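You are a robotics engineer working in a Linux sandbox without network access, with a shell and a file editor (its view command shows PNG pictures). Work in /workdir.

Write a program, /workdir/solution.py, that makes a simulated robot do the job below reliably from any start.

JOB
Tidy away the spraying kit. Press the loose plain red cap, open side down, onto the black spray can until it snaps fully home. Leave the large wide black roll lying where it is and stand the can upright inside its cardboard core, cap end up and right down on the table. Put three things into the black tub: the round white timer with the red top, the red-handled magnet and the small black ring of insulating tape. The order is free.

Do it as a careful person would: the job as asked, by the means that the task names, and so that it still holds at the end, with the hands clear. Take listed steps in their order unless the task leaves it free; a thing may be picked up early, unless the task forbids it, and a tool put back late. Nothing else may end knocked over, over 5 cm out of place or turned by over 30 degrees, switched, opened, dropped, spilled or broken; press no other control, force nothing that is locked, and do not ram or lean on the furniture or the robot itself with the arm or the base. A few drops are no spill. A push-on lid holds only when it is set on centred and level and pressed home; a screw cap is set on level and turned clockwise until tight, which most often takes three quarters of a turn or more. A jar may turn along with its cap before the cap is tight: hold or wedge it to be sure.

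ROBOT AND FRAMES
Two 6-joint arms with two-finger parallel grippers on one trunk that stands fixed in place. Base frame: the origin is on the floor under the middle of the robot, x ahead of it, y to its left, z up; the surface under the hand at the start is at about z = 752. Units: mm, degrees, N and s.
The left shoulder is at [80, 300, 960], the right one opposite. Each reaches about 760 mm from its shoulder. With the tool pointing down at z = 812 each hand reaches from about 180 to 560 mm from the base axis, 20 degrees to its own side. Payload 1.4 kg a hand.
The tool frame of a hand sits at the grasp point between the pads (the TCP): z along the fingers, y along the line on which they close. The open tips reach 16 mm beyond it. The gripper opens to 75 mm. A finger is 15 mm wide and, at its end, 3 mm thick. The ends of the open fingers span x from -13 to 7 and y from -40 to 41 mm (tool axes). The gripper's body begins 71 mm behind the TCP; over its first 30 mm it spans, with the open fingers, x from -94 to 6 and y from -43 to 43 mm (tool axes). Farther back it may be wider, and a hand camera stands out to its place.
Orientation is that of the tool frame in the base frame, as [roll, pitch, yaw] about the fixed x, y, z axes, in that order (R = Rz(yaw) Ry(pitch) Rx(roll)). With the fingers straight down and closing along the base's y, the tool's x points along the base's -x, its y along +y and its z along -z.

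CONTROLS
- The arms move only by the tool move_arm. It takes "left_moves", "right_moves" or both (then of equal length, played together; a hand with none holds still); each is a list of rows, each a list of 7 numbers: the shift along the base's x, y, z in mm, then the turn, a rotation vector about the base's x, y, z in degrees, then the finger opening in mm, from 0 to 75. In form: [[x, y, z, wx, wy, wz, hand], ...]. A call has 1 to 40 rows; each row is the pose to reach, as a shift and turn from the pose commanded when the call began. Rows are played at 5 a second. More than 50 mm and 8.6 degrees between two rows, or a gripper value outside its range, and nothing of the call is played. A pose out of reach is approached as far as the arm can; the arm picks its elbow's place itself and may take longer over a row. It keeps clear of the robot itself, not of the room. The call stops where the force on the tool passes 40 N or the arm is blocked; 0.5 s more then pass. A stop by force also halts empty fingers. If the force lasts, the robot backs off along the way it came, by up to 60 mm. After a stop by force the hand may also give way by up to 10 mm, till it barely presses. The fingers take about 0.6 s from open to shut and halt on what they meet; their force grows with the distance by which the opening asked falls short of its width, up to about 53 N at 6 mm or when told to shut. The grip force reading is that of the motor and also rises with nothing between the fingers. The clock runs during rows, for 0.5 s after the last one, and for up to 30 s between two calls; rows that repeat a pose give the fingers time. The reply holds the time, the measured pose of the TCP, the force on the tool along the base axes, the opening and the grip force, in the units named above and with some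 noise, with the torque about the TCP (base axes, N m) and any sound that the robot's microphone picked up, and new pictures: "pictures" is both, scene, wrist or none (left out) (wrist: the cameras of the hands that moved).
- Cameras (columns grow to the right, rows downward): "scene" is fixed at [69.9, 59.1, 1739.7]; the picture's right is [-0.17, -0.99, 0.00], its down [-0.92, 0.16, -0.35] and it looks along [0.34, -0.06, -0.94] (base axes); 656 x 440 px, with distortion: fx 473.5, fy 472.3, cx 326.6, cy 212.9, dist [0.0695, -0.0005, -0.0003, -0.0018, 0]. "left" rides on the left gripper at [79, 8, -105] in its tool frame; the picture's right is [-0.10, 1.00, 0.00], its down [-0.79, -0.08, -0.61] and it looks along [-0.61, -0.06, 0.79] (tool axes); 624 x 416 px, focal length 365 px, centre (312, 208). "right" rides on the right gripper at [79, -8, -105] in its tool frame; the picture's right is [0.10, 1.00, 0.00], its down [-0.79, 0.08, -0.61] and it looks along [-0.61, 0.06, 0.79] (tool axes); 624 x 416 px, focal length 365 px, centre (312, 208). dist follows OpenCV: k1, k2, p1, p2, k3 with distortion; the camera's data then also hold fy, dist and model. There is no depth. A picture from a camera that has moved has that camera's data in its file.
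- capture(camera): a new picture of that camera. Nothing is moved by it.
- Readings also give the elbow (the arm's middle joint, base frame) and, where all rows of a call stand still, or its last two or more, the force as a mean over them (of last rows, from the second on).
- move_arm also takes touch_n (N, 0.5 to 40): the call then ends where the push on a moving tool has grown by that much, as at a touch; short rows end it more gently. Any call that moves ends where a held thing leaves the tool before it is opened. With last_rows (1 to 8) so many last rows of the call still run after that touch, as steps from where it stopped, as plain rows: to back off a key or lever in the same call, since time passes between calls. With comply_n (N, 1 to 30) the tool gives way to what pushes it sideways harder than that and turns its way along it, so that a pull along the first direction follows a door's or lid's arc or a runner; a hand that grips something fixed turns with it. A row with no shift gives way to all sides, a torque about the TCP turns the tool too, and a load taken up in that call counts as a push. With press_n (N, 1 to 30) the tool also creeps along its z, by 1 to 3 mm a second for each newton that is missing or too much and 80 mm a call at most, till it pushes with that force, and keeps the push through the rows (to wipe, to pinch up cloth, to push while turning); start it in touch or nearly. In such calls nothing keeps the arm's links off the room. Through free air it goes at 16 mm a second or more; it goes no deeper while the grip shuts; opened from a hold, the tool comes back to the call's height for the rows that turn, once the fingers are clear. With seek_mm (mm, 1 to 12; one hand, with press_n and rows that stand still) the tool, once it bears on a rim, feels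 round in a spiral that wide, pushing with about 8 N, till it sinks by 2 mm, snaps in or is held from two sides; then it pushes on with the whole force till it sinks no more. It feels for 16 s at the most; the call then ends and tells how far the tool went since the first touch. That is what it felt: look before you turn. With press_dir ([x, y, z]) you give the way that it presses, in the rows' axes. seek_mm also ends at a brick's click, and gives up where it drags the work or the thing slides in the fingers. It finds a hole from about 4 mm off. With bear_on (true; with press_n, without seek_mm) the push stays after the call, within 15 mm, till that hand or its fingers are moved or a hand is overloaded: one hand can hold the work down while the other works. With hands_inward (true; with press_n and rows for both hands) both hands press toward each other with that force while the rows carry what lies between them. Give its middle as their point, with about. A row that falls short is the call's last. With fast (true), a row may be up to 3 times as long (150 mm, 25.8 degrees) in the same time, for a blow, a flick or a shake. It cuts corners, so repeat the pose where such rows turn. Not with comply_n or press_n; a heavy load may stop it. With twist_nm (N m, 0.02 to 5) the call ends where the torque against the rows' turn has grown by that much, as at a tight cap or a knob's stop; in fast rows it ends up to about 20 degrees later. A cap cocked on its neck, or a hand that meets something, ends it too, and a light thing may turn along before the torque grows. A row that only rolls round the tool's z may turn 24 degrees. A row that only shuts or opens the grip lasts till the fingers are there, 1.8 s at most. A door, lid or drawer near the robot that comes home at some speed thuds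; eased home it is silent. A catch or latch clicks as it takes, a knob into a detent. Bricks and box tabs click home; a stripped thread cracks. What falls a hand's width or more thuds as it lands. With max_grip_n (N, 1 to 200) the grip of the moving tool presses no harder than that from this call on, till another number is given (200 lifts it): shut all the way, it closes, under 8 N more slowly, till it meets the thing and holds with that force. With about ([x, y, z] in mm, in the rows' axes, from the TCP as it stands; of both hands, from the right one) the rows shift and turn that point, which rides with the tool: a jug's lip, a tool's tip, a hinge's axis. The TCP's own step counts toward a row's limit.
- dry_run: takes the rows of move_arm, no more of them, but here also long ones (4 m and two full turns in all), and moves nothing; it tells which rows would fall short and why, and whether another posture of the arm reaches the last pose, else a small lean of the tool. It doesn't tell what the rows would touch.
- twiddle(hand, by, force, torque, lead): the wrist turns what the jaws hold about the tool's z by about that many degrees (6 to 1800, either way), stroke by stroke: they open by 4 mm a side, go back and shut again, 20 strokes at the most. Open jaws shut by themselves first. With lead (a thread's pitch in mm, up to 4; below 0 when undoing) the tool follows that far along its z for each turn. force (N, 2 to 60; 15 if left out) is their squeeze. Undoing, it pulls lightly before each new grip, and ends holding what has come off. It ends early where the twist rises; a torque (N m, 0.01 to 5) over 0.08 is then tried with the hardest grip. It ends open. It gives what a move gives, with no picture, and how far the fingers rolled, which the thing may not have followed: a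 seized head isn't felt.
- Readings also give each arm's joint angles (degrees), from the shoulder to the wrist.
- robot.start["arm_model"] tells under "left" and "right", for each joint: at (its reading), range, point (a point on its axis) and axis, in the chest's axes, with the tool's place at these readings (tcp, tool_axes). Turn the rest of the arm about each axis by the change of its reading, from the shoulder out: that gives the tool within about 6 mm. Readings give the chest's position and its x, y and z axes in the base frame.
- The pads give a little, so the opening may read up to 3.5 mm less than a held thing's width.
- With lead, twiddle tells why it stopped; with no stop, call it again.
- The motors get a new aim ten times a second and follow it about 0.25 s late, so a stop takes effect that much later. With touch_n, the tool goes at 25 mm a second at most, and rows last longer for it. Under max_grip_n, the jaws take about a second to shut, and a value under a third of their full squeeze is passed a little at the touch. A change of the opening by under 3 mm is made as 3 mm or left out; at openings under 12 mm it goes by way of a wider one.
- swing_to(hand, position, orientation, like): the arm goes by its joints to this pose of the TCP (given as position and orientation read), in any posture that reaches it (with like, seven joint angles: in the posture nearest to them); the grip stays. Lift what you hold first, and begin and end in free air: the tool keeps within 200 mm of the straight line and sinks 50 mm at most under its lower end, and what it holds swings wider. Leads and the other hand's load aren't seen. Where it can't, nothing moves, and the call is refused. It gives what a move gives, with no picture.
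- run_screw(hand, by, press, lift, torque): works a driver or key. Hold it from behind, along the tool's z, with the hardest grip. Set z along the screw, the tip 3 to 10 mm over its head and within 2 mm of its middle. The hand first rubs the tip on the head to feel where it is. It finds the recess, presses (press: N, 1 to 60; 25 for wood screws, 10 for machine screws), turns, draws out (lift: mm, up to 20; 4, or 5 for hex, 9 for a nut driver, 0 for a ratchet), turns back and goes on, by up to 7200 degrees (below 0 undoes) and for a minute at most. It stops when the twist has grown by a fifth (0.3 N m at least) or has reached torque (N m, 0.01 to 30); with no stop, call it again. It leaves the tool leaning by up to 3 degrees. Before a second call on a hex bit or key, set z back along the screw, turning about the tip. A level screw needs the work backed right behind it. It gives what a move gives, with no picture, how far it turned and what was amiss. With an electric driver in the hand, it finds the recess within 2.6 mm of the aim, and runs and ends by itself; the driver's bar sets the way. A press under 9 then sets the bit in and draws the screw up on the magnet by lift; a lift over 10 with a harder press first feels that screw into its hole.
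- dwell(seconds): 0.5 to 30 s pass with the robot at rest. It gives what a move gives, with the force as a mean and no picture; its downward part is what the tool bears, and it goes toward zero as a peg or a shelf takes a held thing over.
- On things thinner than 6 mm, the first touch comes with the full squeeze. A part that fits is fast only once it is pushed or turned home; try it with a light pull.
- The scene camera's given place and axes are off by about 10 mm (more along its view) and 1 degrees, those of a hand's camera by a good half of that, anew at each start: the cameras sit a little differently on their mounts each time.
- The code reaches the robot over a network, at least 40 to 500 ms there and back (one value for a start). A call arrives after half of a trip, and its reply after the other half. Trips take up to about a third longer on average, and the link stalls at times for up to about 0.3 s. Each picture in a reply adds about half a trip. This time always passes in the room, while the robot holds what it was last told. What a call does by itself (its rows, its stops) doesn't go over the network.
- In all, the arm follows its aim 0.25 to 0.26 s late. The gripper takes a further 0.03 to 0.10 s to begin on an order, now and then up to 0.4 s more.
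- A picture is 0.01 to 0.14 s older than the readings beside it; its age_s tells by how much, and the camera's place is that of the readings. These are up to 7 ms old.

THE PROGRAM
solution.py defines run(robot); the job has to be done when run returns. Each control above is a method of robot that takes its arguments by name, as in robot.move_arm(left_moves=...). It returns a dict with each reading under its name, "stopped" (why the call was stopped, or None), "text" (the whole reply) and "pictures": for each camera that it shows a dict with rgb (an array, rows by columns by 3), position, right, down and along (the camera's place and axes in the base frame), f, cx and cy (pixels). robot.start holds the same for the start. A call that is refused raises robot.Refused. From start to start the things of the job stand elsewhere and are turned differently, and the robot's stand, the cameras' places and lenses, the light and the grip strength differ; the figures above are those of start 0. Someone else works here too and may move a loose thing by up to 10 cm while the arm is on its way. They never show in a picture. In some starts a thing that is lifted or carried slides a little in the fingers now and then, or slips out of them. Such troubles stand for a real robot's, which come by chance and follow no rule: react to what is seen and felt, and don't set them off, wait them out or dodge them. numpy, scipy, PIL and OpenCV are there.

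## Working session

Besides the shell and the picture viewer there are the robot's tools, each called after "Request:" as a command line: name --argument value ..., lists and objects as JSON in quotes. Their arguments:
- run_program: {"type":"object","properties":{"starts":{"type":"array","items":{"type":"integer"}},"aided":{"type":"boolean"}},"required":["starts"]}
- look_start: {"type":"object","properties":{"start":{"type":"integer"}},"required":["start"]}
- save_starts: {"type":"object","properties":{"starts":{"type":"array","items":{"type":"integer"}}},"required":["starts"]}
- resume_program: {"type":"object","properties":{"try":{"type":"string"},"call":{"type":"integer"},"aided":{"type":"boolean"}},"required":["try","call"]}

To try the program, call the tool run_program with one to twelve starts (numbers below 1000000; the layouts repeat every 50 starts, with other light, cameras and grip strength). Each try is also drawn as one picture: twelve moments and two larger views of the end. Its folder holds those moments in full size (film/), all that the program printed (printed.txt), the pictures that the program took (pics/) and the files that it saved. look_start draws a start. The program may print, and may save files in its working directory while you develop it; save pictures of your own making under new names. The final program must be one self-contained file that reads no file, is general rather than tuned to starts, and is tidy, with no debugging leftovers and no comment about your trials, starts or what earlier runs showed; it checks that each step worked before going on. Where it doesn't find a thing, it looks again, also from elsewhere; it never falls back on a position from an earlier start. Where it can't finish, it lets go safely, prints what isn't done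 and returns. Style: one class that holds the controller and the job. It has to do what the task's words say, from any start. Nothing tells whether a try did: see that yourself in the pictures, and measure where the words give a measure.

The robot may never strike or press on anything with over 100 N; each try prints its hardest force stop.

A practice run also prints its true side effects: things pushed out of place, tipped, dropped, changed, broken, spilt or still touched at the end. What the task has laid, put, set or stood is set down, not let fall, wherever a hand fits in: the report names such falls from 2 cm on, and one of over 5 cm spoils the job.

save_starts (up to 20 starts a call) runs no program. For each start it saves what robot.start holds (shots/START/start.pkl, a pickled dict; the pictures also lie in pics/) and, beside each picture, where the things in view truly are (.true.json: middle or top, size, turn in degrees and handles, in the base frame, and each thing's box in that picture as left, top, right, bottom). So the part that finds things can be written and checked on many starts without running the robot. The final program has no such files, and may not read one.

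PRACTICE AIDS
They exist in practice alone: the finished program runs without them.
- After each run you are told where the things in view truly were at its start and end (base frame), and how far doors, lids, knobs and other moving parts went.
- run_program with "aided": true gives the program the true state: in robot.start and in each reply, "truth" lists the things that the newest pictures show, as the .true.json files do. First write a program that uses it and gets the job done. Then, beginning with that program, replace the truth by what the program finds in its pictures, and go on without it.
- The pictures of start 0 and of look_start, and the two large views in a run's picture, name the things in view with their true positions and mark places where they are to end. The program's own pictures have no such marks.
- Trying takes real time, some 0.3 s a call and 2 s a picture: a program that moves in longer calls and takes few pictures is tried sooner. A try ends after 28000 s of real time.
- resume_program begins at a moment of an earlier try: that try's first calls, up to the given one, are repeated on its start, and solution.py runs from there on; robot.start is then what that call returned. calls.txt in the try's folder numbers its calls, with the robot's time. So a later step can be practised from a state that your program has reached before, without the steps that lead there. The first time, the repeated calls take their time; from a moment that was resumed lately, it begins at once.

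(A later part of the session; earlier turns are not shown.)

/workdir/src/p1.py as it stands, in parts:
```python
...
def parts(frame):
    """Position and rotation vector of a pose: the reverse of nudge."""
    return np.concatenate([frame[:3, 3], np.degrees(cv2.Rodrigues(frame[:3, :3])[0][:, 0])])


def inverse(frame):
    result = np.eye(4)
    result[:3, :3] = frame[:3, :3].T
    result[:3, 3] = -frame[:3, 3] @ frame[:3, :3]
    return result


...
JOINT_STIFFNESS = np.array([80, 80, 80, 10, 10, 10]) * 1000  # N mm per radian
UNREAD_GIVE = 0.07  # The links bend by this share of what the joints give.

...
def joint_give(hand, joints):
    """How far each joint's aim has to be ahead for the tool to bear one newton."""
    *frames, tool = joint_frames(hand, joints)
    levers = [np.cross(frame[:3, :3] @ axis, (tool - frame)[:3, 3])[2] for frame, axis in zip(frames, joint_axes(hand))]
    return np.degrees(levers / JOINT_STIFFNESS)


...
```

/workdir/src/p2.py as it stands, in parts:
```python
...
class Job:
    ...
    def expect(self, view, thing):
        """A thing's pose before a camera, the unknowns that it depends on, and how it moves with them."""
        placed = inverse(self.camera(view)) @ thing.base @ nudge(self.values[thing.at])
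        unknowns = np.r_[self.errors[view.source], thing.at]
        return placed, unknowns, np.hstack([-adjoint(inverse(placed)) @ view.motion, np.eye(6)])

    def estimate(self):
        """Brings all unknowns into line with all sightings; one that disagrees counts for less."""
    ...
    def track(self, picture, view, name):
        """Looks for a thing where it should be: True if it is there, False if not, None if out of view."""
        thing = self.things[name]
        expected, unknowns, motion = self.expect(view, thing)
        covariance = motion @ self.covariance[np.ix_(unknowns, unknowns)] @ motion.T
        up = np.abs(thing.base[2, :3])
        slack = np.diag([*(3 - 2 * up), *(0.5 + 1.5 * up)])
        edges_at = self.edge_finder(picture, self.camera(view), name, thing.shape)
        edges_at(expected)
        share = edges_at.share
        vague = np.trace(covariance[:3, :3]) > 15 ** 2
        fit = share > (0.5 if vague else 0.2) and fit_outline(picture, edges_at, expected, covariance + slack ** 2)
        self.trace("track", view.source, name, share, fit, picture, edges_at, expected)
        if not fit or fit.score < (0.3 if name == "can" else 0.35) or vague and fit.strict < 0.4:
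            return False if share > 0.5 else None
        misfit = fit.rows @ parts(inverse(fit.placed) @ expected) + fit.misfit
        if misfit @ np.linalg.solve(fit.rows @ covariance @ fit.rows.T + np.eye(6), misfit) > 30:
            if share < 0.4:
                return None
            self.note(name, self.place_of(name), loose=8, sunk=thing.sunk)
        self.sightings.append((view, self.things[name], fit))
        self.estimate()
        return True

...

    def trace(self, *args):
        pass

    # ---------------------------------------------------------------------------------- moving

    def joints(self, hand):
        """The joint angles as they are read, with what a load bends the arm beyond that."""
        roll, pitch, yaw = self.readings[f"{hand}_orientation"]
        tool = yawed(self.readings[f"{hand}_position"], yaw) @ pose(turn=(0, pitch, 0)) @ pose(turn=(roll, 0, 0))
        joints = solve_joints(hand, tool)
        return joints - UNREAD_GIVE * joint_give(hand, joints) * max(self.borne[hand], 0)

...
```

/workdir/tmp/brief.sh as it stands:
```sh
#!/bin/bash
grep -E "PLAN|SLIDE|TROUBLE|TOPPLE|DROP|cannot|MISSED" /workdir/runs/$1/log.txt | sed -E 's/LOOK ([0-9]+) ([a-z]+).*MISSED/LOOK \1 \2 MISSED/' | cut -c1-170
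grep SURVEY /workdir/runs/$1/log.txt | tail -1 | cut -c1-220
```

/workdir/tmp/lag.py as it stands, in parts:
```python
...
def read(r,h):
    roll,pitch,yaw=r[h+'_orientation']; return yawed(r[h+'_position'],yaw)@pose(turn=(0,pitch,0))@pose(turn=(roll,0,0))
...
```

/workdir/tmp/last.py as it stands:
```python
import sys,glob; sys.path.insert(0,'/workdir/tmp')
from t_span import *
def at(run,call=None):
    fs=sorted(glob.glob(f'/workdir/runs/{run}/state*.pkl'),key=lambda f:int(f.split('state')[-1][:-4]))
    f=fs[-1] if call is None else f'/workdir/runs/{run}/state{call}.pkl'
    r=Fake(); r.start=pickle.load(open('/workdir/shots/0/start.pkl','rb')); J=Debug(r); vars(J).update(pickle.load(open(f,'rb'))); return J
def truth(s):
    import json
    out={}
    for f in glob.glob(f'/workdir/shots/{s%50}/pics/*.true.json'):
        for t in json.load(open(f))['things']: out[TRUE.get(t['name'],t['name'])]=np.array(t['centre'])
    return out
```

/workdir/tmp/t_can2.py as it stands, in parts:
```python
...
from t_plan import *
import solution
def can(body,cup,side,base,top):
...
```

Request:
run_program --starts '[171,181,169,180,172,186,151,154,156,182]'

```text
start 171: the program ran to its end; ended at 364 s after 236 calls; force stops 0; side effects: none; picture: runs/025_start171/film.png
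truly, at the start (base frame, mm): spray can middle [361.0, -66.0, 839.0], turned -69.0 degrees; work table middle [785.0, 400.0, 375.0], turned -90.0 degrees; insulating tape middle [369.0, 270.0, 759.0], turned -26.0 degrees; plastic tub middle [630.0, 41.0, 792.0], turned 79.0 degrees; pick-up magnet middle [486.0, -131.0, 785.0], turned -110.0 degrees; kitchen timer middle [578.0, 242.0, 767.0], turned -41.0 degrees; marker pen middle [375.0, -270.0, 759.0], turned -70.0 degrees; dial middle [578.0, 242.0, 798.0], turned to 0.0 degrees (shut 0.0, open 355.0); lid middle [470.0, 120.0, 776.0], turned -90.0 degrees; heaped strip middle [572.0, 405.0, 756.0], turned -54.0 degrees; heaped strip middle [538.0, 451.0, 758.0], turned -58.0 degrees; heaped strip middle [578.0, 409.0, 758.0], turned -36.0 degrees; heaped strip middle [565.0, 431.0, 756.0], turned -30.0 degrees; heaped strip middle [582.0, 415.0, 756.0], turned 56.0 degrees; heaped strip middle [578.0, 426.0, 760.0], turned -15.0 degrees; heaped strip middle [575.0, 428.0, 752.0], turned -43.0 degrees
truly, at the end (base frame, mm): spray can middle [731.0, -160.0, 839.0], turned -91.0 degrees; work table middle [785.0, 400.0, 375.0], turned -90.0 degrees; insulating tape middle [610.0, 79.0, 763.0], turned -42.0 degrees; plastic tub middle [600.0, 56.0, 792.0], turned 79.0 degrees; pick-up magnet middle [605.0, 12.0, 789.0], turned -78.0 degrees; kitchen timer middle [619.0, 76.0, 790.0], turned -57.0 degrees; marker pen middle [375.0, -270.0, 759.0], turned -70.0 degrees; heaped strip middle [538.0, 451.0, 758.0], turned -58.0 degrees; coating rack middle [415.0, 662.0, 1156.0], turned 2.0 degrees; heaped strip middle [533.0, 499.0, 771.0], turned -74.0 degrees; heaped strip middle [541.0, 494.0, 773.0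], turned -74.0 degrees; heaped strip middle [572.0, 405.0, 756.0], turned -54.0 degrees
truly, parts that move: dial turns from 0 (shut) to 355 (open) degrees: 0 at the start, 0 to 0 on the way, 0 at the end; digital scale tare button slides from 0 (shut) to 2 (open) mm: -0 at the start, -0 to -0 on the way, -0 at the end
not done: []

start 181: the program ran to its end; ended at 391 s after 234 calls; force stops 0; side effects: none; picture: runs/025_start181/film.png
truly, at the start (base frame, mm): spray can middle [437.0, -10.0, 839.0], turned -162.0 degrees; work table middle [785.0, 400.0, 375.0], turned -90.0 degrees; insulating tape middle [418.0, 228.0, 759.0], turned -66.0 degrees; plastic tub middle [627.0, -22.0, 792.0], turned 2.0 degrees; pick-up magnet middle [524.0, -205.0, 785.0], turned -137.0 degrees; kitchen timer middle [645.0, 168.0, 767.0], turned -71.0 degrees; marker pen middle [375.0, -270.0, 759.0], turned -70.0 degrees; lid middle [470.0, 120.0, 776.0], turned -90.0 degrees; heaped strip middle [572.0, 405.0, 756.0], turned -54.0 degrees; heaped strip middle [578.0, 409.0, 758.0], turned -36.0 degrees; heaped strip middle [573.0, 420.0, 751.0], turned -52.0 degrees; heaped strip middle [582.0, 415.0, 756.0], turned 56.0 degrees; heaped strip middle [578.0, 426.0, 760.0], turned -15.0 degrees; heaped strip middle [575.0, 428.0, 752.0], turned -43.0 degrees; heaped strip middle [517.0, 497.0, 753.0], turned -85.0 degrees; heaped strip middle [541.0, 494.0, 773.0], turned -74.0 degrees
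truly, at the end (base frame, mm): spray can middle [662.0, -158.0, 839.0], turned 166.0 degrees; work table middle [785.0, 400.0, 375.0], turned -90.0 degrees; insulating tape middle [637.0, -27.0, 763.0], turned -104.0 degrees; plastic tub middle [615.0, -26.0, 792.0], turned 2.0 degrees; pick-up magnet middle [575.0, -33.0, 789.0], turned -122.0 degrees; kitchen timer middle [641.0, -29.0, 790.0], turned -100.0 degrees; marker pen middle [375.0, -270.0, 759.0], turned -70.0 degrees; heaped strip middle [538.0, 451.0, 758.0], turned -58.0 degrees; coating rack middle [415.0, 662.0, 1156.0], turned 2.0 degrees; heaped strip middle [533.0, 499.0, 771.0], turned -74.0 degrees; heaped strip middle [541.0, 494.0, 773.0], turned -74.0 degrees
truly, parts that move: dial turns from 0 (shut) to 355 (open) degrees: 0 at the start, 0 to 0.2 on the way, 0.2 at the end; digital scale tare button slides from 0 (shut) to 2 (open) mm: -0 at the start, -0 to -0 on the way, -0 at the end
not done: []

start 169: the program ran to its end; ended at 466 s after 296 calls; force stops 0; side effects: none; picture: runs/025_start169/film.png
truly, at the start (base frame, mm): spray can middle [420.0, -91.0, 839.0], turned -85.0 degrees; work table middle [785.0, 400.0, 375.0], turned -90.0 degrees; insulating tape middle [507.0, 237.0, 759.0], turned -117.0 degrees; plastic tub middle [689.0, 79.0, 792.0], turned 84.0 degrees; pick-up magnet middle [510.0, -108.0, 785.0], turned 86.0 degrees; kitchen timer middle [596.0, 228.0, 767.0], turned 91.0 degrees; marker pen middle [375.0, -270.0, 759.0], turned -70.0 degrees; lid middle [470.0, 120.0, 776.0], turned -90.0 degrees; dial middle [596.0, 228.0, 798.0], turned to 0.0 degrees (shut 0.0, open 355.0); heaped strip middle [572.0,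 405.0, 756.0], turned -54.0 degrees; heaped strip middle [554.0, 475.0, 766.0], turned -13.0 degrees; heaped strip middle [517.0, 497.0, 753.0], turned -85.0 degrees; heaped strip middle [541.0, 494.0, 773.0], turned -74.0 degrees; heaped strip middle [543.0, 491.0, 771.0], turned -73.0 degrees; heaped strip middle [533.0, 499.0, 771.0], turned -74.0 degrees; heaped strip middle [628.0, 335.0, 756.0], turned -38.0 degrees
truly, at the end (base frame, mm): spray can middle [657.0, -108.0, 839.0], turned -100.0 degrees; work table middle [785.0, 400.0, 375.0], turned -90.0 degrees; insulating tape middle [678.0, 105.0, 763.0], turned -82.0 degrees; plastic tub middle [673.0, 83.0, 792.0], turned 83.0 degrees; pick-up magnet middle [679.0, 42.0, 789.0], turned 125.0 degrees; kitchen timer middle [691.0, 105.0, 790.0], turned 124.0 degrees; marker pen middle [375.0, -270.0, 759.0], turned -70.0 degrees; heaped strip middle [538.0, 451.0, 758.0], turned -58.0 degrees; coating rack middle [415.0, 662.0, 1156.0], turned 2.0 degrees; heaped strip middle [533.0, 499.0, 771.0], turned -74.0 degrees; heaped strip middle [541.0, 494.0, 773.0], turned -74.0 degrees; heaped strip middle [517.0, 497.0, 753.0], turned -85.0 degrees
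truly, parts that move: dial turns from 0 (shut) to 355 (open) degrees: 0 at the start, 0 to 0 on the way, 0 at the end
not done: []

start 180: the program ran to its end; ended at 418 s after 262 calls; force stops 0; side effects: none; picture: runs/025_start180/film.png
truly, at the start (base frame, mm): spray can middle [435.0, -74.0, 839.0], turned -118.0 degrees; work table middle [785.0, 400.0, 375.0], turned -90.0 degrees; insulating tape middle [496.0, 245.0, 759.0], turned -66.0 degrees; plastic tub middle [722.0, 1.0, 792.0], turned 101.0 degrees; pick-up magnet middle [483.0, -191.0, 785.0], turned 72.0 degrees; kitchen timer middle [657.0, 240.0, 767.0], turned 174.0 degrees; marker pen middle [375.0, -270.0, 759.0], turned -70.0 degrees; lid middle [470.0, 120.0, 776.0], turned -90.0 degrees; heaped strip middle [572.0, 405.0, 756.0], turned -54.0 degrees; heaped strip middle [538.0, 451.0, 758.0], turned -58.0 degrees; heaped strip middle [578.0, 409.0, 758.0], turned -36.0 degrees; heaped strip middle [554.0, 475.0, 766.0], turned -13.0 degrees; heaped strip middle [517.0, 497.0, 753.0], turned -85.0 degrees; heaped strip middle [541.0, 494.0, 773.0], turned -74.0 degrees; heaped strip middle [543.0, 491.0, 771.0], turned -73.0 degrees; heaped strip middle [533.0, 499.0, 771.0], turned -74.0 degrees
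truly, at the end (base frame, mm): spray can middle [714.0, -165.0, 839.0], turned -138.0 degrees; work table middle [785.0, 400.0, 375.0], turned -90.0 degrees; insulating tape middle [711.0, 37.0, 763.0], turned -53.0 degrees; plastic tub middle [714.0, 12.0, 792.0], turned 102.0 degrees; pick-up magnet middle [733.0, -24.0, 789.0], turned 72.0 degrees; kitchen timer middle [714.0, 36.0, 790.0], turned 147.0 degrees; marker pen middle [375.0, -270.0, 759.0], turned -70.0 degrees; heaped strip middle [538.0, 451.0, 758.0], turned -58.0 degrees; coating rack middle [415.0, 662.0, 1156.0], turned 2.0 degrees; heaped strip middle [533.0, 499.0, 771.0], turned -74.0 degrees; heaped strip middle [517.0, 497.0, 753.0], turned -85.0 degrees; heaped strip middle [541.0, 494.0, 773.0], turned -74.0 degrees
truly, parts that move: dial turns from 0 (shut) to 355 (open) degrees: 0 at the start, 0 to 0 on the way, 0 at the end; digital scale tare button slides from 0 (shut) to 2 (open) mm: -0 at the start, -0 to -0 on the way, -0 at the end
not done: []

start 172: the program ran to its end; ended at 773 s after 323 calls; force stops 0; side effects: none; picture: runs/025_start172/film.png
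truly, at the start (base frame, mm): spray can middle [497.0, -157.0, 839.0], turned -68.0 degrees; work table middle [785.0, 350.0, 375.0], turned -90.0 degrees; insulating tape middle [493.0, 213.0, 759.0], turned 93.0 degrees; plastic tub middle [638.0, 30.0, 792.0], turned 178.0 degrees; pick-up magnet middle [442.0, -386.0, 785.0], turned -89.0 degrees; kitchen timer middle [691.0, 153.0, 767.0], turned -101.0 degrees; marker pen middle [375.0, -320.0, 759.0], turned -70.0 degrees; heaped strip middle [538.0, 401.0, 758.0], turned -58.0 degrees; heaped strip middle [572.0, 355.0, 756.0], turned -54.0 degrees; heaped strip middle [565.0, 381.0, 756.0], turned -30.0 degrees; heaped strip middle [578.0, 359.0, 758.0], turned -36.0 degrees; heaped strip middle [517.0, 447.0, 753.0], turned -85.0 degrees; heaped strip middle [533.0, 449.0, 771.0], turned -74.0 degrees; heaped strip middle [573.0, 370.0, 751.0], turned -52.0 degrees; heaped strip middle [541.0, 444.0, 773.0], turned -74.0 degrees; heaped strip middle [578.0, 376.0, 760.0], turned -15.0 degrees
truly, at the end (base frame, mm): spray can middle [707.0, -111.0, 839.0], turned -69.0 degrees; work table middle [785.0, 350.0, 375.0], turned -90.0 degrees; insulating tape middle [648.0, 34.0, 763.0], turned 127.0 degrees; plastic tub middle [622.0, 35.0, 792.0], turned 178.0 degrees; pick-up magnet middle [582.0, 38.0, 789.0], turned -65.0 degrees; kitchen timer middle [651.0, 31.0, 790.0], turned -111.0 degrees; marker pen middle [375.0, -320.0, 759.0], turned -70.0 degrees; coating rack middle [415.0, 612.0, 1156.0], turned 2.0 degrees; heaped strip middle [538.0, 401.0, 758.0], turned -58.0 degrees; heaped strip middle [533.0, 449.0, 771.0], turned -74.0 degrees; heaped strip middle [541.0, 444.0, 773.0],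 turned -74.0 degrees; heaped strip middle [517.0, 462.0, 754.0], turned -87.0 degrees; heaped strip middle [515.0, 471.0, 756.0], turned -86.0 degrees; heaped strip middle [554.0, 425.0, 766.0], turned -13.0 degrees; heaped strip middle [550.0, 435.0, 764.0], turned -45.0 degrees; heaped strip middle [565.0, 381.0, 756.0], turned -30.0 degrees
truly, parts that move: dial turns from 0 (shut) to 355 (open) degrees: 0 at the start, 0 to 0.1 on the way, 0.1 at the end; digital scale tare button slides from 0 (shut) to 2 (open) mm: -0 at the start, -0 to -0 on the way, -0 at the end
the timer has slipped from the fingers; looking again
the tape is no longer where it was; looking again
not done: []

start 186: the program ran to its end; ended at 484 s after 278 calls; force stops 0; side effects: none; picture: runs/025_start186/film.png
truly, at the start (base frame, mm): spray can middle [336.0, -95.0, 839.0], turned -89.0 degrees; work table middle [735.0, 300.0, 375.0], turned -90.0 degrees; insulating tape middle [339.0, 110.0, 759.0], turned -82.0 degrees; plastic tub middle [736.0, -54.0, 792.0], turned -91.0 degrees; pick-up magnet middle [492.0, -243.0, 785.0], turned 19.0 degrees; kitchen timer middle [707.0, 106.0, 767.0], turned 137.0 degrees; marker pen middle [325.0, -370.0, 759.0], turned -70.0 degrees; heaped strip middle [488.0, 351.0, 758.0], turned -58.0 degrees; heaped strip middle [491.0, 394.0, 773.0], turned -74.0 degrees; heaped strip middle [483.0, 399.0, 771.0], turned -74.0 degrees; heaped strip middle [493.0, 391.0, 771.0], turned -73.0 degrees; heaped strip middle [489.0, 397.0, 768.0], turned -77.0 degrees; heaped strip middle [504.0, 375.0, 766.0], turned -13.0 degrees; heaped strip middle [498.0, 361.0, 753.0], turned -24.0 degrees; heaped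 strip middle [467.0, 397.0, 753.0], turned -85.0 degrees; heaped strip middle [515.0, 331.0, 756.0], turned -30.0 degrees
truly, at the end (base frame, mm): spray can middle [678.0, -241.0, 839.0], turned -120.0 degrees; work table middle [735.0, 300.0, 375.0], turned -90.0 degrees; insulating tape middle [718.0, -83.0, 763.0], turned -154.0 degrees; plastic tub middle [721.0, -59.0, 792.0], turned -91.0 degrees; pick-up magnet middle [732.0, -16.0, 789.0], turned 38.0 degrees; kitchen timer middle [723.0, -78.0, 790.0], turned 150.0 degrees; marker pen middle [325.0, -370.0, 759.0], turned -70.0 degrees; coating rack middle [365.0, 562.0, 1156.0], turned 2.0 degrees; heaped strip middle [483.0, 399.0, 771.0], turned -74.0 degrees; heaped strip middle [491.0, 394.0, 773.0], turned -74.0 degrees; heaped strip middle [488.0, 351.0, 758.0], turned -58.0 degrees; heaped strip middle [493.0, 391.0, 771.0], turned -73.0 degrees; heaped strip middle [489.0, 397.0, 768.0], turned -77.0 degrees; heaped strip middle [465.0, 421.0, 756.0], turned -86.0 degrees; heaped strip middle [504.0, 375.0, 766.0], turned -13.0 degrees; heaped strip middle [500.0, 385.0, 764.0], turned -45.0 degrees
truly, parts that move: dial turns from 0 (shut) to 355 (open) degrees: 0 at the start, 0 to 0 on the way, 0 at the end; digital scale tare button slides from 0 (shut) to 2 (open) mm: -0 at the start, -0 to -0 on the way, -0 at the end
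not done: []

start 151: the program ran to its end; ended at 482 s after 283 calls; force stops 0; side effects: none; picture: runs/025_start151/film.png
truly, at the start (base frame, mm): spray can middle [532.0, -108.0, 839.0], turned -162.0 degrees; work table middle [785.0, 350.0, 375.0], turned -90.0 degrees; insulating tape middle [419.0, 171.0, 759.0], turned 12.0 degrees; plastic tub middle [791.0, 82.0, 792.0], turned -67.0 degrees; pick-up magnet middle [449.0, -401.0, 785.0], turned -78.0 degrees; kitchen timer middle [643.0, 84.0, 767.0], turned 65.0 degrees; marker pen middle [375.0, -320.0, 759.0], turned -70.0 degrees; heaped strip middle [538.0, 401.0, 758.0], turned -58.0 degrees; heaped strip middle [572.0, 355.0, 756.0], turned -54.0 degrees; heaped strip middle [565.0, 381.0, 756.0], turned -30.0 degrees; heaped strip middle [578.0, 359.0, 758.0], turned -36.0 degrees; heaped strip middle [573.0, 370.0, 751.0], turned -52.0 degrees; heaped strip middle [517.0, 447.0, 753.0], turned -85.0 degrees; heaped strip middle [578.0, 376.0, 760.0], turned -15.0 degrees; heaped strip middle [533.0, 449.0, 771.0], turned -74.0 degrees; heaped strip middle [541.0, 444.0, 773.0], turned -74.0 degrees
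truly, at the end (base frame, mm): spray can middle [690.0, -107.0, 839.0], turned -166.0 degrees; work table middle [785.0, 350.0, 375.0], turned -90.0 degrees; insulating tape middle [769.0, 105.0, 763.0], turned -23.0 degrees; plastic tub middle [777.0, 80.0, 792.0], turned -67.0 degrees; pick-up magnet middle [782.0, 42.0, 789.0], turned 17.0 degrees; kitchen timer middle [773.0, 106.0, 790.0], turned 66.0 degrees; marker pen middle [375.0, -320.0, 759.0], turned -70.0 degrees; coating rack middle [415.0, 612.0, 1156.0], turned 2.0 degrees; heaped strip middle [538.0, 401.0, 758.0], turned -58.0 degrees; heaped strip middle [533.0, 449.0, 771.0], turned -74.0 degrees; heaped strip middle [541.0, 444.0, 773.0], turned -74.0 degrees; heaped strip middle [517.0, 462.0, 754.0], turned -87.0 degrees; heaped strip middle [515.0, 471.0, 756.0], turned -86.0 degrees; heaped strip middle [554.0, 425.0, 766.0], turned -13.0 degrees; heaped strip middle [565.0, 381.0, 756.0], turned -30.0 degrees; heaped strip middle [572.0, 355.0, 756.0], turned -54.0 degrees
truly, parts that move: dial turns from 0 (shut) to 355 (open) degrees: 0 at the start, 0 to 0 on the way, 0 at the end
the timer is no longer where it was; looking again
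not done: []

start 154: the program ran to its end; ended at 553 s after 301 calls; force stops 0; side effects: none; picture: runs/025_start154/film.png
truly, at the start (base frame, mm): spray can middle [537.0, -134.0, 839.0], turned -74.0 degrees; work table middle [785.0, 350.0, 375.0], turned -90.0 degrees; insulating tape middle [533.0, 200.0, 759.0], turned 44.0 degrees; plastic tub middle [766.0, 12.0, 792.0], turned 179.0 degrees; pick-up magnet middle [477.0, -384.0, 785.0], turned -45.0 degrees; kitchen timer middle [720.0, 163.0, 767.0], turned 62.0 degrees; marker pen middle [375.0, -320.0, 759.0], turned -70.0 degrees; heaped strip middle [538.0, 401.0, 758.0], turned -58.0 degrees; heaped strip middle [572.0, 355.0, 756.0], turned -54.0 degrees; heaped strip middle [565.0, 381.0, 756.0], turned -30.0 degrees; heaped strip middle [578.0, 359.0, 758.0], turned -36.0 degrees; heaped strip middle [548.0, 411.0, 753.0], turned -24.0 degrees; heaped strip middle [517.0, 447.0, 753.0], turned -85.0 degrees; heaped strip middle [573.0, 370.0, 751.0], turned -52.0 degrees; heaped strip middle [533.0, 449.0, 771.0], turned -74.0 degrees; heaped strip middle [541.0, 444.0, 773.0], turned -74.0 degrees
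truly, at the end (base frame, mm): spray can middle [646.0, -173.0, 839.0], turned -81.0 degrees; work table middle [785.0, 350.0, 375.0], turned -90.0 degrees; insulating tape middle [776.0, 8.0, 763.0], turned 9.0 degrees; plastic tub middle [745.0, 7.0, 792.0], turned 178.0 degrees; pick-up magnet middle [707.0, 0.0, 789.0], turned 9.0 degrees; marker pen middle [375.0, -320.0, 759.0], turned -70.0 degrees; coating rack middle [415.0, 612.0, 1156.0], turned 2.0 degrees; heaped strip middle [538.0, 401.0, 758.0], turned -58.0 degrees; heaped strip middle [533.0, 449.0, 771.0], turned -74.0 degrees; heaped strip middle [541.0, 444.0, 773.0], turned -74.0 degrees; heaped strip middle [543.0, 441.0, 771.0], turned -73.0 degrees; lid middle [646.0, -173.0, 923.0], turned -115.0 degrees; heaped strip middle [517.0, 462.0, 754.0], turned -87.0 degrees; heaped strip middle [515.0, 471.0, 756.0], turned -86.0 degrees; heaped strip middle [554.0, 425.0, 766.0], turned -13.0 degrees; heaped strip middle [548.0, 411.0, 753.0], turned -24.0 degrees
truly, parts that move: dial turns from 0 (shut) to 355 (open) degrees: 0 at the start, 0 to 0 on the way, 0 at the end; digital scale tare button slides from 0 (shut) to 2 (open) mm: -0 at the start, -0 to -0 on the way, -0 at the end
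the magnet has slipped from the fingers; looking again
the magnet is no longer where it was; looking again
not done: []

start 156: the program ran to its end; ended at 519 s after 305 calls; force stops 0; side effects: none; picture: runs/025_start156/film.png
truly, at the start (base frame, mm): spray can middle [516.0, -37.0, 839.0], turned -20.0 degrees; work table middle [785.0, 350.0, 375.0], turned -90.0 degrees; insulating tape middle [521.0, 196.0, 759.0], turned 107.0 degrees; plastic tub middle [778.0, 45.0, 792.0], turned -128.0 degrees; pick-up magnet middle [596.0, -373.0, 785.0], turned -146.0 degrees; kitchen timer middle [617.0, 120.0, 767.0], turned -110.0 degrees; marker pen middle [375.0, -320.0, 759.0], turned -70.0 degrees; heaped strip middle [538.0, 401.0, 758.0], turned -58.0 degrees; heaped strip middle [572.0, 355.0, 756.0], turned -54.0 degrees; heaped strip middle [565.0, 381.0, 756.0], turned -30.0 degrees; heaped strip middle [517.0, 447.0, 753.0], turned -85.0 degrees; heaped strip middle [578.0, 359.0, 758.0], turned -36.0 degrees; heaped strip middle [533.0, 449.0, 771.0], turned -74.0 degrees; heaped strip middle [541.0, 444.0, 773.0], turned -74.0 degrees; heaped strip middle [543.0, 441.0, 771.0], turned -73.0 degrees; heaped strip middle [573.0, 370.0, 751.0], turned -52.0 degrees
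truly, at the end (base frame, mm): spray can middle [681.0, -228.0, 839.0], turned -43.0 degrees; work table middle [785.0, 350.0, 375.0], turned -90.0 degrees; insulating tape middle [755.0, 23.0, 763.0], turned 80.0 degrees; plastic tub middle [762.0, 43.0, 792.0], turned -128.0 degrees; pick-up magnet middle [795.0, 73.0, 789.0], turned -79.0 degrees; kitchen timer middle [748.0, 23.0, 790.0], turned -136.0 degrees; marker pen middle [375.0, -320.0, 759.0], turned -70.0 degrees; coating rack middle [415.0, 612.0, 1156.0], turned 2.0 degrees; heaped strip middle [538.0, 401.0, 758.0], turned -58.0 degrees; heaped strip middle [533.0, 449.0, 771.0], turned -74.0 degrees; heaped strip middle [541.0, 444.0, 773.0], turned -74.0 degrees; heaped strip middle [543.0, 441.0, 771.0], turned -73.0 degrees; heaped strip middle [517.0, 462.0, 754.0], turned -87.0 degrees; heaped strip middle [515.0, 471.0, 756.0], turned -86.0 degrees; heaped strip middle [554.0, 425.0, 766.0], turned -13.0 degrees; heaped strip middle [550.0, 435.0, 764.0], turned -45.0 degrees
truly, parts that move: dial turns from 0 (shut) to 355 (open) degrees: 0 at the start, 0 to 0.1 on the way, 0 at the end; digital scale tare button slides from 0 (shut) to 2 (open) mm: -0 at the start, -0 to -0 on the way, -0 at the end
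not done: []

start 182: the program ran to its end; ended at 484 s after 298 calls; force stops 0; side effects: none; picture: runs/025_start182/film.png
truly, at the start (base frame, mm): spray can middle [442.0, -172.0, 839.0], turned 107.0 degrees; work table middle [785.0, 350.0, 375.0], turned -90.0 degrees; insulating tape middle [466.0, 181.0, 759.0], turned 129.0 degrees; plastic tub middle [769.0, 96.0, 792.0], turned -81.0 degrees; pick-up magnet middle [574.0, -354.0, 785.0], turned 142.0 degrees; kitchen timer middle [565.0, 134.0, 767.0], turned -120.0 degrees; marker pen middle [375.0, -320.0, 759.0], turned -70.0 degrees; heaped strip middle [538.0, 401.0, 758.0], turned -58.0 degrees; heaped strip middle [572.0, 355.0, 756.0], turned -54.0 degrees; heaped strip middle [565.0, 381.0, 756.0], turned -30.0 degrees; heaped strip middle [548.0, 411.0, 753.0], turned -24.0 degrees; heaped strip middle [578.0, 359.0, 758.0], turned -36.0 degrees; heaped strip middle [517.0, 447.0, 753.0], turned -85.0 degrees; heaped strip middle [533.0, 449.0, 771.0], turned -74.0 degrees; heaped strip middle [541.0, 444.0, 773.0], turned -74.0 degrees; heaped strip middle [573.0, 370.0, 751.0], turned -52.0 degrees
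truly, at the end (base frame, mm): spray can middle [603.0, -169.0, 839.0], turned 102.0 degrees; work table middle [785.0, 350.0, 375.0], turned -90.0 degrees; insulating tape middle [757.0, 134.0, 763.0], turned 164.0 degrees; plastic tub middle [760.0, 105.0, 792.0], turned -81.0 degrees; pick-up magnet middle [767.0, 65.0, 789.0], turned -176.0 degrees; kitchen timer middle [761.0, 131.0, 790.0], turned -138.0 degrees; marker pen middle [375.0, -320.0, 759.0], turned -70.0 degrees; lid middle [603.0, -169.0, 923.0], turned -118.0 degrees; coating rack middle [415.0, 612.0, 1156.0], turned 2.0 degrees; heaped strip middle [538.0, 401.0, 758.0], turned -58.0 degrees; heaped strip middle [533.0, 449.0, 771.0], turned -74.0 degrees; heaped strip middle [541.0, 444.0, 773.0], turned -74.0 degrees; heaped strip middle [543.0, 441.0, 771.0], turned -73.0 degrees; heaped strip middle [539.0, 447.0, 768.0], turned -77.0 degrees; heaped strip middle [517.0, 462.0, 754.0], turned -87.0 degrees; heaped strip middle [515.0, 471.0, 756.0], turned -86.0 degrees
truly, parts that move: dial turns from 0 (shut) to 355 (open) degrees: 0 at the start, 0 to 0 on the way, 0 at the end
not done: []
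```

View /workdir/runs/025_start154/film.png

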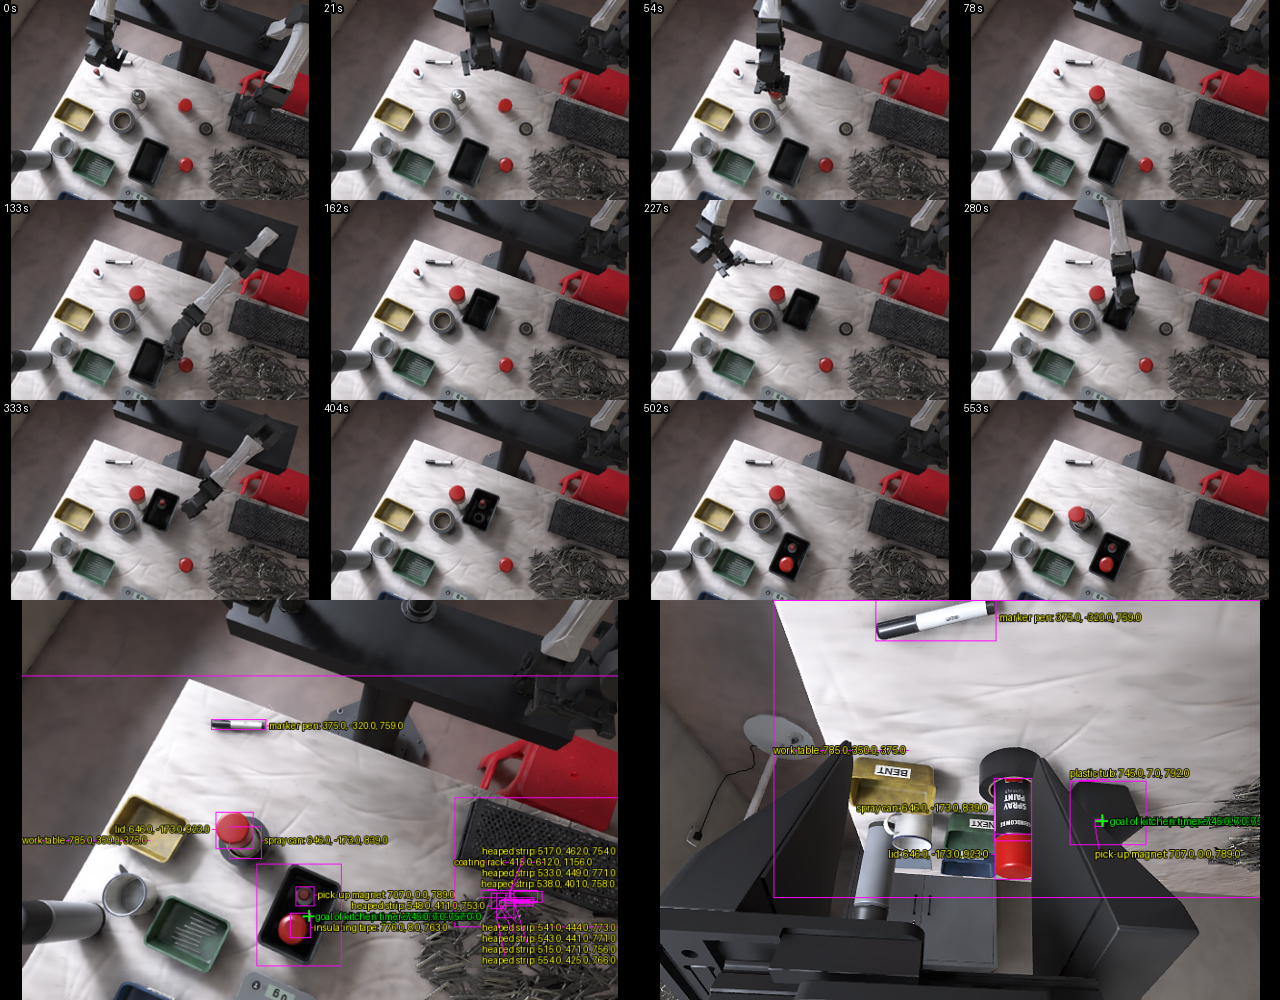

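```bash
cd /workdir; cp -r src src_025; tmp/brief.sh 025_start172; tmp/brief.sh 025_start154 | tail -12; cd tmp; cat > d_flex.py <<'E'
from last import *
for run in sorted(glob.glob('/workdir/runs/025_*')):
    J=at(run.split('/')[-1]); views={id(v):v for v,_,_ in J.sightings if getattr(v,'borne',0)>1}; base={k:v.joints.copy() for k,v in views.items()}; costs=[]
    G=(0,0.04,0.07,0.1,0.14)
    for g in G:
        for k,v in views.items(): v.joints=base[k]-(g-0.07)*joint_give(v.source,base[k])*v.borne
        J.estimate(); c=(((J.values-J.mean)/J.spread)**2).sum()
        for v,t,f in J.sightings:
            m=f.rows@parts(inverse(f.placed)@J.expect(v,t)[0])+f.misfit; c+=16*np.log(1+m@m/16)
        costs.append(c)
    p=np.polyfit(G,costs,2); print(run[-3:],len(views),np.array(costs)-min(costs),'best %.3f +- %.3f'%(-p[1]/2/p[0],p[0]**-0.5))
E
OPENBLAS_NUM_THREADS=1 python d_flex.py
```

```text
 35.2 PLAN cap right tilt 25 at [ 2.7  0.  33. ] w 64 from [469.  68. 750.] hd 42 sc 15 -> can [  0.   0. 147.] hd 18 sc 13 rest [0. 0. 0.] score 10.6
141.9 PLAN timer left tilt 50 at [-4.4  0.  38. ] w 62 from [690. 154. 750.] hd -25 sc 14 -> None [440. -60. 750.] hd -43 sc 15 rest [0. 0. 0.] score 11.3
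196.2 TROUBLE the timer has slipped from the fingers
208.4 PLAN timer left tilt 55 at [-5.7  0.  38. ] w 62 from [600. 118. 750.] hd -79 sc 2 -> None [650. 165. 750.] hd -49 sc 12 rest [0. 0. 0.] score -1.5
286.2 PLAN timer left tilt 40 at [-1.7  0.  38. ] w 62 from [653. 164. 750.] hd -13 sc 15 -> None [440. -60. 750.] hd -43 sc 15 rest [0. 0. 0.] score 12.5
362.4 SLIDE left tilt 26 at [-87.6  37.9  87. ] from [639.4  29.6] to [558.4  67.4] score -0.1
426.9 PLAN magnet right tilt 40 at [-1.7  0.  62. ] w 24 from [ 441. -388.  750.] hd -13 sc 15 -> tub [-40.   0.   3.] hd 15 sc 12 rest [0. 0. 0.] score 2.7
504.6 PLAN tape left tilt 35 at [-5.  23.5 21.5] w 14 from [494. 212. 750.] hd 1 sc 14 -> tub [24.  0.  3.] hd 24 sc 4 rest [0. 0. 0.] score 3.2
522.9 LOOK 42 left MISSED tape
522.9 TROUBLE the tape is no longer where it was
532.6 LOOK 43 scene MISSED tape
532.6 PLAN tape left tilt 35 at [-5.  23.5 21.5] w 14 from [584. 192. 750.] hd -12 sc 15 -> tub [24.  0.  3.] hd 24 sc 4 rest [0. 0. 0.] score 3.2
601.6 PLAN timer left tilt 35 at [-0.3  0.  48. ] w 62 from [444. -65. 750.] hd -44 sc 15 -> tub [25.  0. 23.] hd -48 sc 12 rest [0. 0. 0.] score 10.2
662.2 SLIDE left tilt 21 at [-87.6  15.3  87. ] from [556.7  65.4] to [625.5  36. ] score 4.3
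707.4 PLAN can right tilt 65 at [ -8.   0. 146.] w 65 from [ 498. -161.  750.] hd 18 sc 15 -> roll [0. 0. 0.] hd 16 sc 15 rest [0. 0. 0.] score 12.3
772.4 SURVEY {'tub': [623, 36, 750], 'roll': [709, -112, 750], 'can': [709, -113, 750]} real 1219 cpu 190 s, call 323
195.0 TROUBLE the magnet has slipped from the fingers
205.3 PLAN magnet right tilt 30 at [ 1.2  0.  52. ] w 24 from [ 484. -378.  750.] hd 62 sc 11 -> tub [-40.   0.   3.] hd 20 sc 11 rest [0. 0. 0.] score 8.7
226.8 LOOK 23 right MISSED magnet
226.8 TROUBLE the magnet is no longer where it was
235.2 LOOK 24 scene MISSED magnet
235.2 PLAN magnet right tilt 25 at [ 2.7  0.  52. ] w 24 from [ 426. -438.  750.] hd -21 sc 15 -> tub [-40.  -8.   3.] hd 31 sc 12 rest [0. 0. 0.] score 9.9
299.6 PLAN tape left tilt 20 at [-5.  23.5 22.1] w 14 from [530. 200. 750.] hd -12 sc 15 -> None [455.  90. 750.] hd -28 sc 15 rest [0. 0. 0.] score 1.7
345.2 PLAN tape right tilt 35 at [-5.  23.5 21.5] w 14 from [456.  89. 750.] hd 44 sc 15 -> tub [24.  0.  3.] hd 16 sc 6 rest [0. 0. 0.] score 4.5
403.4 PLAN timer left tilt 55 at [-5.7  0.  48. ] w 62 from [718. 164. 750.] hd -12 sc 7 -> tub [27.  1. 23.] hd -81 sc 8 rest [0. 0. 0.] score 3.9
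456.1 SLIDE left tilt 60 at [-49.6  59.5  83.2] from [541.9 -25.6] to [753.5   9.1] score 1.8
502.3 PLAN can right tilt 50 at [ -4.4   0.  146.9] w 65 from [ 538. -135.  750.] hd 19 sc 15 -> roll [0. 0. 0.] hd 12 sc 15 rest [0. 0. 0.] score 13.2
552.8 SURVEY {'tub': [745, 9, 750], 'roll': [649, -172, 750], 'can': [648, -172, 750]} real 924 cpu 131 s, call 301
151 9 [14.1  0.   5.9 24.6 62.2] best 0.043 +- 0.012
154 8 [ 9.7  0.   5.8 22.2 55.3] best 0.039 +- 0.014
156 12 [ 9.9  0.   6.3 23.7 60.5] best 0.039 +- 0.013
169 10 [ 5.2  0.   3.9 14.3 36.8] best 0.037 +- 0.017
171 7 [17.3  1.1  0.   8.9 34.4] best 0.058 +- 0.014
172 13 [17.5  0.1  0.  10.7 36.3] best 0.057 +- 0.014
180 7 [22.5  2.   0.  10.  38.6] best 0.060 +- 0.013
181 7 [10.4  0.   0.7  8.2 25.5] best 0.054 +- 0.017
182 13 [13.5  0.   1.5 12.3 38.2] best 0.052 +- 0.014
186 9 [12.5  0.   0.6  9.6 32.4] best 0.054 +- 0.015
```

```bash
cd /workdir; sed -i 's/^UNREAD_GIVE = 0.07/UNREAD_GIVE = 0.05/' src/p1.py; cat > build.sh <<'E'
#!/bin/bash
# build.sh: the final program (trace calls stripped). build.sh src/dbg.py: the practice build.
cd /workdir; cat src/p1.py src/p2.py src/p3.py "$@" > solution.py
if [ $# = 0 ]; then python - <<'P'
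import re
s=open('solution.py').read()
s=s.replace('    def trace(self, *args):\n        pass\n\n','')
s=re.sub(r'^ *self\.trace\(.*\)\n','',s,flags=re.M)
assert 'self.trace' not in s
open('solution.py','w').write(s)
P
fi
python -c "import solution"
E
./build.sh; wc -l solution.py; awk 'length>120{print FILENAME":"FNR": "$0}' src/p1.py src/p2.py src/p3.py; python -m pyflakes solution.py 2>&1 | head; python - <<'E'
import ast,re,collections
s=open('/workdir/solution.py').read(); t=ast.parse(s)
words=collections.Counter(re.findall(r'\w+',re.sub(r'""".*?"""|#[^\n]*','',s,flags=re.S)))
names=set()
for n in ast.walk(t):
    if isinstance(n,ast.FunctionDef): names.add(n.name); names|={a.arg for a in n.args.args}
    elif isinstance(n,ast.Name) and isinstance(n.ctx,ast.Store): names.add(n.id)
    elif isinstance(n,ast.Attribute) and isinstance(n.ctx,ast.Store): names.add(n.attr)
    elif isinstance(n,ast.Call) and getattr(n.func,'id','')=='Record': names|={k.arg for k in n.keywords if k.arg}
print('once:',[n for n in names if words[n]<2])
E
```

```text
1880 solution.py
src/p1.py:194:     return np.array([fore_out + 264 * math.sin(shoulder), fore_out, hand_out, -70 * math.cos(sway) * math.cos(pitch)]) / 100
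src/p1.py:375:     "magnet": make_shape([(20.6, 0, FAINT, NONE), (20.9, 9.5, FAINT, NONE), (6.7, 12.5, RED, RED), (6.5, 22.4, RED, NONE),
src/p1.py:452:     rgb = cv2.resize(np.asarray(shot["rgb"], np.float32), None, fx=1 / shrink, fy=1 / shrink, interpolation=cv2.INTER_AREA)
src/p1.py:465:                   layers=[(redness, red), (-grey, dark), (tan, None), (grey, grey > 0.65)] + [(grey, None)] * 2, slopes={})
src/p1.py:526:             stack.append(np.dstack([cv2.Sobel(smooth, -1, *order, scale=-1 / 8) * weight for order in ((1, 0), (0, 1))]))
src/p2.py:11: SIDE_HOLDS = {"cap": (33, 64, 75), "can": (105, 65, 75), "timer": (30, 62, 75), "magnet": (42, 24, 48)}  # Height, width, opening.
src/p2.py:34:         found += [Record(tool=leaning(place, 0, tilt), width=width, take=take, leave=leave, cost=cost + 0.06 * abs(tilt - 20),
src/p2.py:47:         found.append(Record(tool=tool, width=width, take=opening, leave=opening, lift=60, cost=back / 2 + 8 * by_its_end))
src/p2.py:69:             wall = yawed(place, math.degrees(math.atan2(normal[1], normal[0])) - 90 * side) @ pose(turn=(-8 * side, 0, 0))
src/p2.py:70:             found.append(Record(tool=wall @ leaning((-4, 0, tip_depth - 10), 0, tilt), width=7, take=28, leave=28, lift=40,
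src/p2.py:136:         spread = np.concatenate([loose + (sunk - loose) * up, 0.4 * sunk + loose * up * (name == "tub" or not is_upright(placed))])
src/p2.py:289:             seen.update({name: self.track(picture, view, name) for name in order if name != held and not seen.get(name)})
src/p2.py:332:             places = places[(np.linalg.norm((places - near[:3, 3])[:, :2], axis=1) < 280) & (self.clutter_gap(places) > 0)]
src/p2.py:403:                 frames += [blend(last, frame, share) for share in np.linspace(0, 1, step_count(last, frame, 49, 8.4) + 1)[1:]]
src/p2.py:516:         ways = list(itertools.product(ups, downs)) + list(itertools.product(ups, range(2 * len(lifts), len(poses)), downs))
src/p3.py:32:             take = Record(score=AMPLE) if source is None else self.reach(hand, grasp, source, grasp.take, grasp.lift, solids, memo)
src/p3.py:90:         ways = (self.reach(hand, grasp, position, grasp.take, grasp.lift, solids, memo) for grasp in grasps(name) for hand in SIDE)
src/p3.py:151:             clear = all(distance(shape, shape.shadow, carry(to_shape, skin)).min() > AMPLE for shape, to_shape in solids)
src/p3.py:189:                     plans += [self.judge_slide(hand, pinch, end, swept, fixed, score - cost, homeward) for end, cost in ends]
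src/p3.py:281:         return [name for name in NAMES if name not in {**self.things, **self.stowed} and not (name == "cap" and self.capped)]
src/p3.py:336:         return "tub" in self.things and (np.abs(carry(inverse(self.place_of("tub")), placed[:3, 3])[:2]) < (80, 52)).all()
src/p3.py:516:                   if self.room(hand, goal(short), balls, solids) > 2 and joint_room(self.posture(hand, goal(short))) > 0]
python3.13: No module named pyflakes
once: ['__init__']
```

```bash
cd /workdir && cat build.sh && wc -l src/*.py solution.py && awk 'length>120{print FILENAME":"FNR": "$0}' src/p[123].py
```

```text
#!/bin/bash
# build.sh: the final program (trace calls stripped). build.sh src/dbg.py: the practice build.
cd /workdir; cat src/p1.py src/p2.py src/p3.py "$@" > solution.py
if [ $# = 0 ]; then python - <<'P'
import re
s=open('solution.py').read()
s=s.replace('    def trace(self, *args):\n        pass\n\n','')
s=re.sub(r'^ *self\.trace\(.*\)\n','',s,flags=re.M)
assert 'self.trace' not in s
open('solution.py','w').write(s)
P
fi
python -c "import solution"
    98 src/dbg.py
   631 src/p1.py
   573 src/p2.py
   687 src/p3.py
    30 src/x_servo.py
    61 src/x_topple.py
  1880 solution.py
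  3960 total
src/p1.py:194:     return np.array([fore_out + 264 * math.sin(shoulder), fore_out, hand_out, -70 * math.cos(sway) * math.cos(pitch)]) / 100
src/p1.py:375:     "magnet": make_shape([(20.6, 0, FAINT, NONE), (20.9, 9.5, FAINT, NONE), (6.7, 12.5, RED, RED), (6.5, 22.4, RED, NONE),
src/p1.py:452:     rgb = cv2.resize(np.asarray(shot["rgb"], np.float32), None, fx=1 / shrink, fy=1 / shrink, interpolation=cv2.INTER_AREA)
src/p1.py:465:                   layers=[(redness, red), (-grey, dark), (tan, None), (grey, grey > 0.65)] + [(grey, None)] * 2, slopes={})
src/p1.py:526:             stack.append(np.dstack([cv2.Sobel(smooth, -1, *order, scale=-1 / 8) * weight for order in ((1, 0), (0, 1))]))
src/p2.py:11: SIDE_HOLDS = {"cap": (33, 64, 75), "can": (105, 65, 75), "timer": (30, 62, 75), "magnet": (42, 24, 48)}  # Height, width, opening.
src/p2.py:34:         found += [Record(tool=leaning(place, 0, tilt), width=width, take=take, leave=leave, cost=cost + 0.06 * abs(tilt - 20),
src/p2.py:47:         found.append(Record(tool=tool, width=width, take=opening, leave=opening, lift=60, cost=back / 2 + 8 * by_its_end))
src/p2.py:69:             wall = yawed(place, math.degrees(math.atan2(normal[1], normal[0])) - 90 * side) @ pose(turn=(-8 * side, 0, 0))
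src/p2.py:70:             found.append(Record(tool=wall @ leaning((-4, 0, tip_depth - 10), 0, tilt), width=7, take=28, leave=28, lift=40,
src/p2.py:136:         spread = np.concatenate([loose + (sunk - loose) * up, 0.4 * sunk + loose * up * (name == "tub" or not is_upright(placed))])
src/p2.py:289:             seen.update({name: self.track(picture, view, name) for name in order if name != held and not seen.get(name)})
src/p2.py:332:             places = places[(np.linalg.norm((places - near[:3, 3])[:, :2], axis=1) < 280) & (self.clutter_gap(places) > 0)]
src/p2.py:403:                 frames += [blend(last, frame, share) for share in np.linspace(0, 1, step_count(last, frame, 49, 8.4) + 1)[1:]]
src/p2.py:516:         ways = list(itertools.product(ups, downs)) + list(itertools.product(ups, range(2 * len(lifts), len(poses)), downs))
src/p3.py:32:             take = Record(score=AMPLE) if source is None else self.reach(hand, grasp, source, grasp.take, grasp.lift, solids, memo)
src/p3.py:90:         ways = (self.reach(hand, grasp, position, grasp.take, grasp.lift, solids, memo) for grasp in grasps(name) for hand in SIDE)
src/p3.py:151:             clear = all(distance(shape, shape.shadow, carry(to_shape, skin)).min() > AMPLE for shape, to_shape in solids)
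src/p3.py:189:                     plans += [self.judge_slide(hand, pinch, end, swept, fixed, score - cost, homeward) for end, cost in ends]
src/p3.py:281:         return [name for name in NAMES if name not in {**self.things, **self.stowed} and not (name == "cap" and self.capped)]
src/p3.py:336:         return "tub" in self.things and (np.abs(carry(inverse(self.place_of("tub")), placed[:3, 3])[:2]) < (80, 52)).all()
src/p3.py:516:                   if self.room(hand, goal(short), balls, solids) > 2 and joint_room(self.posture(hand, goal(short))) > 0]
```

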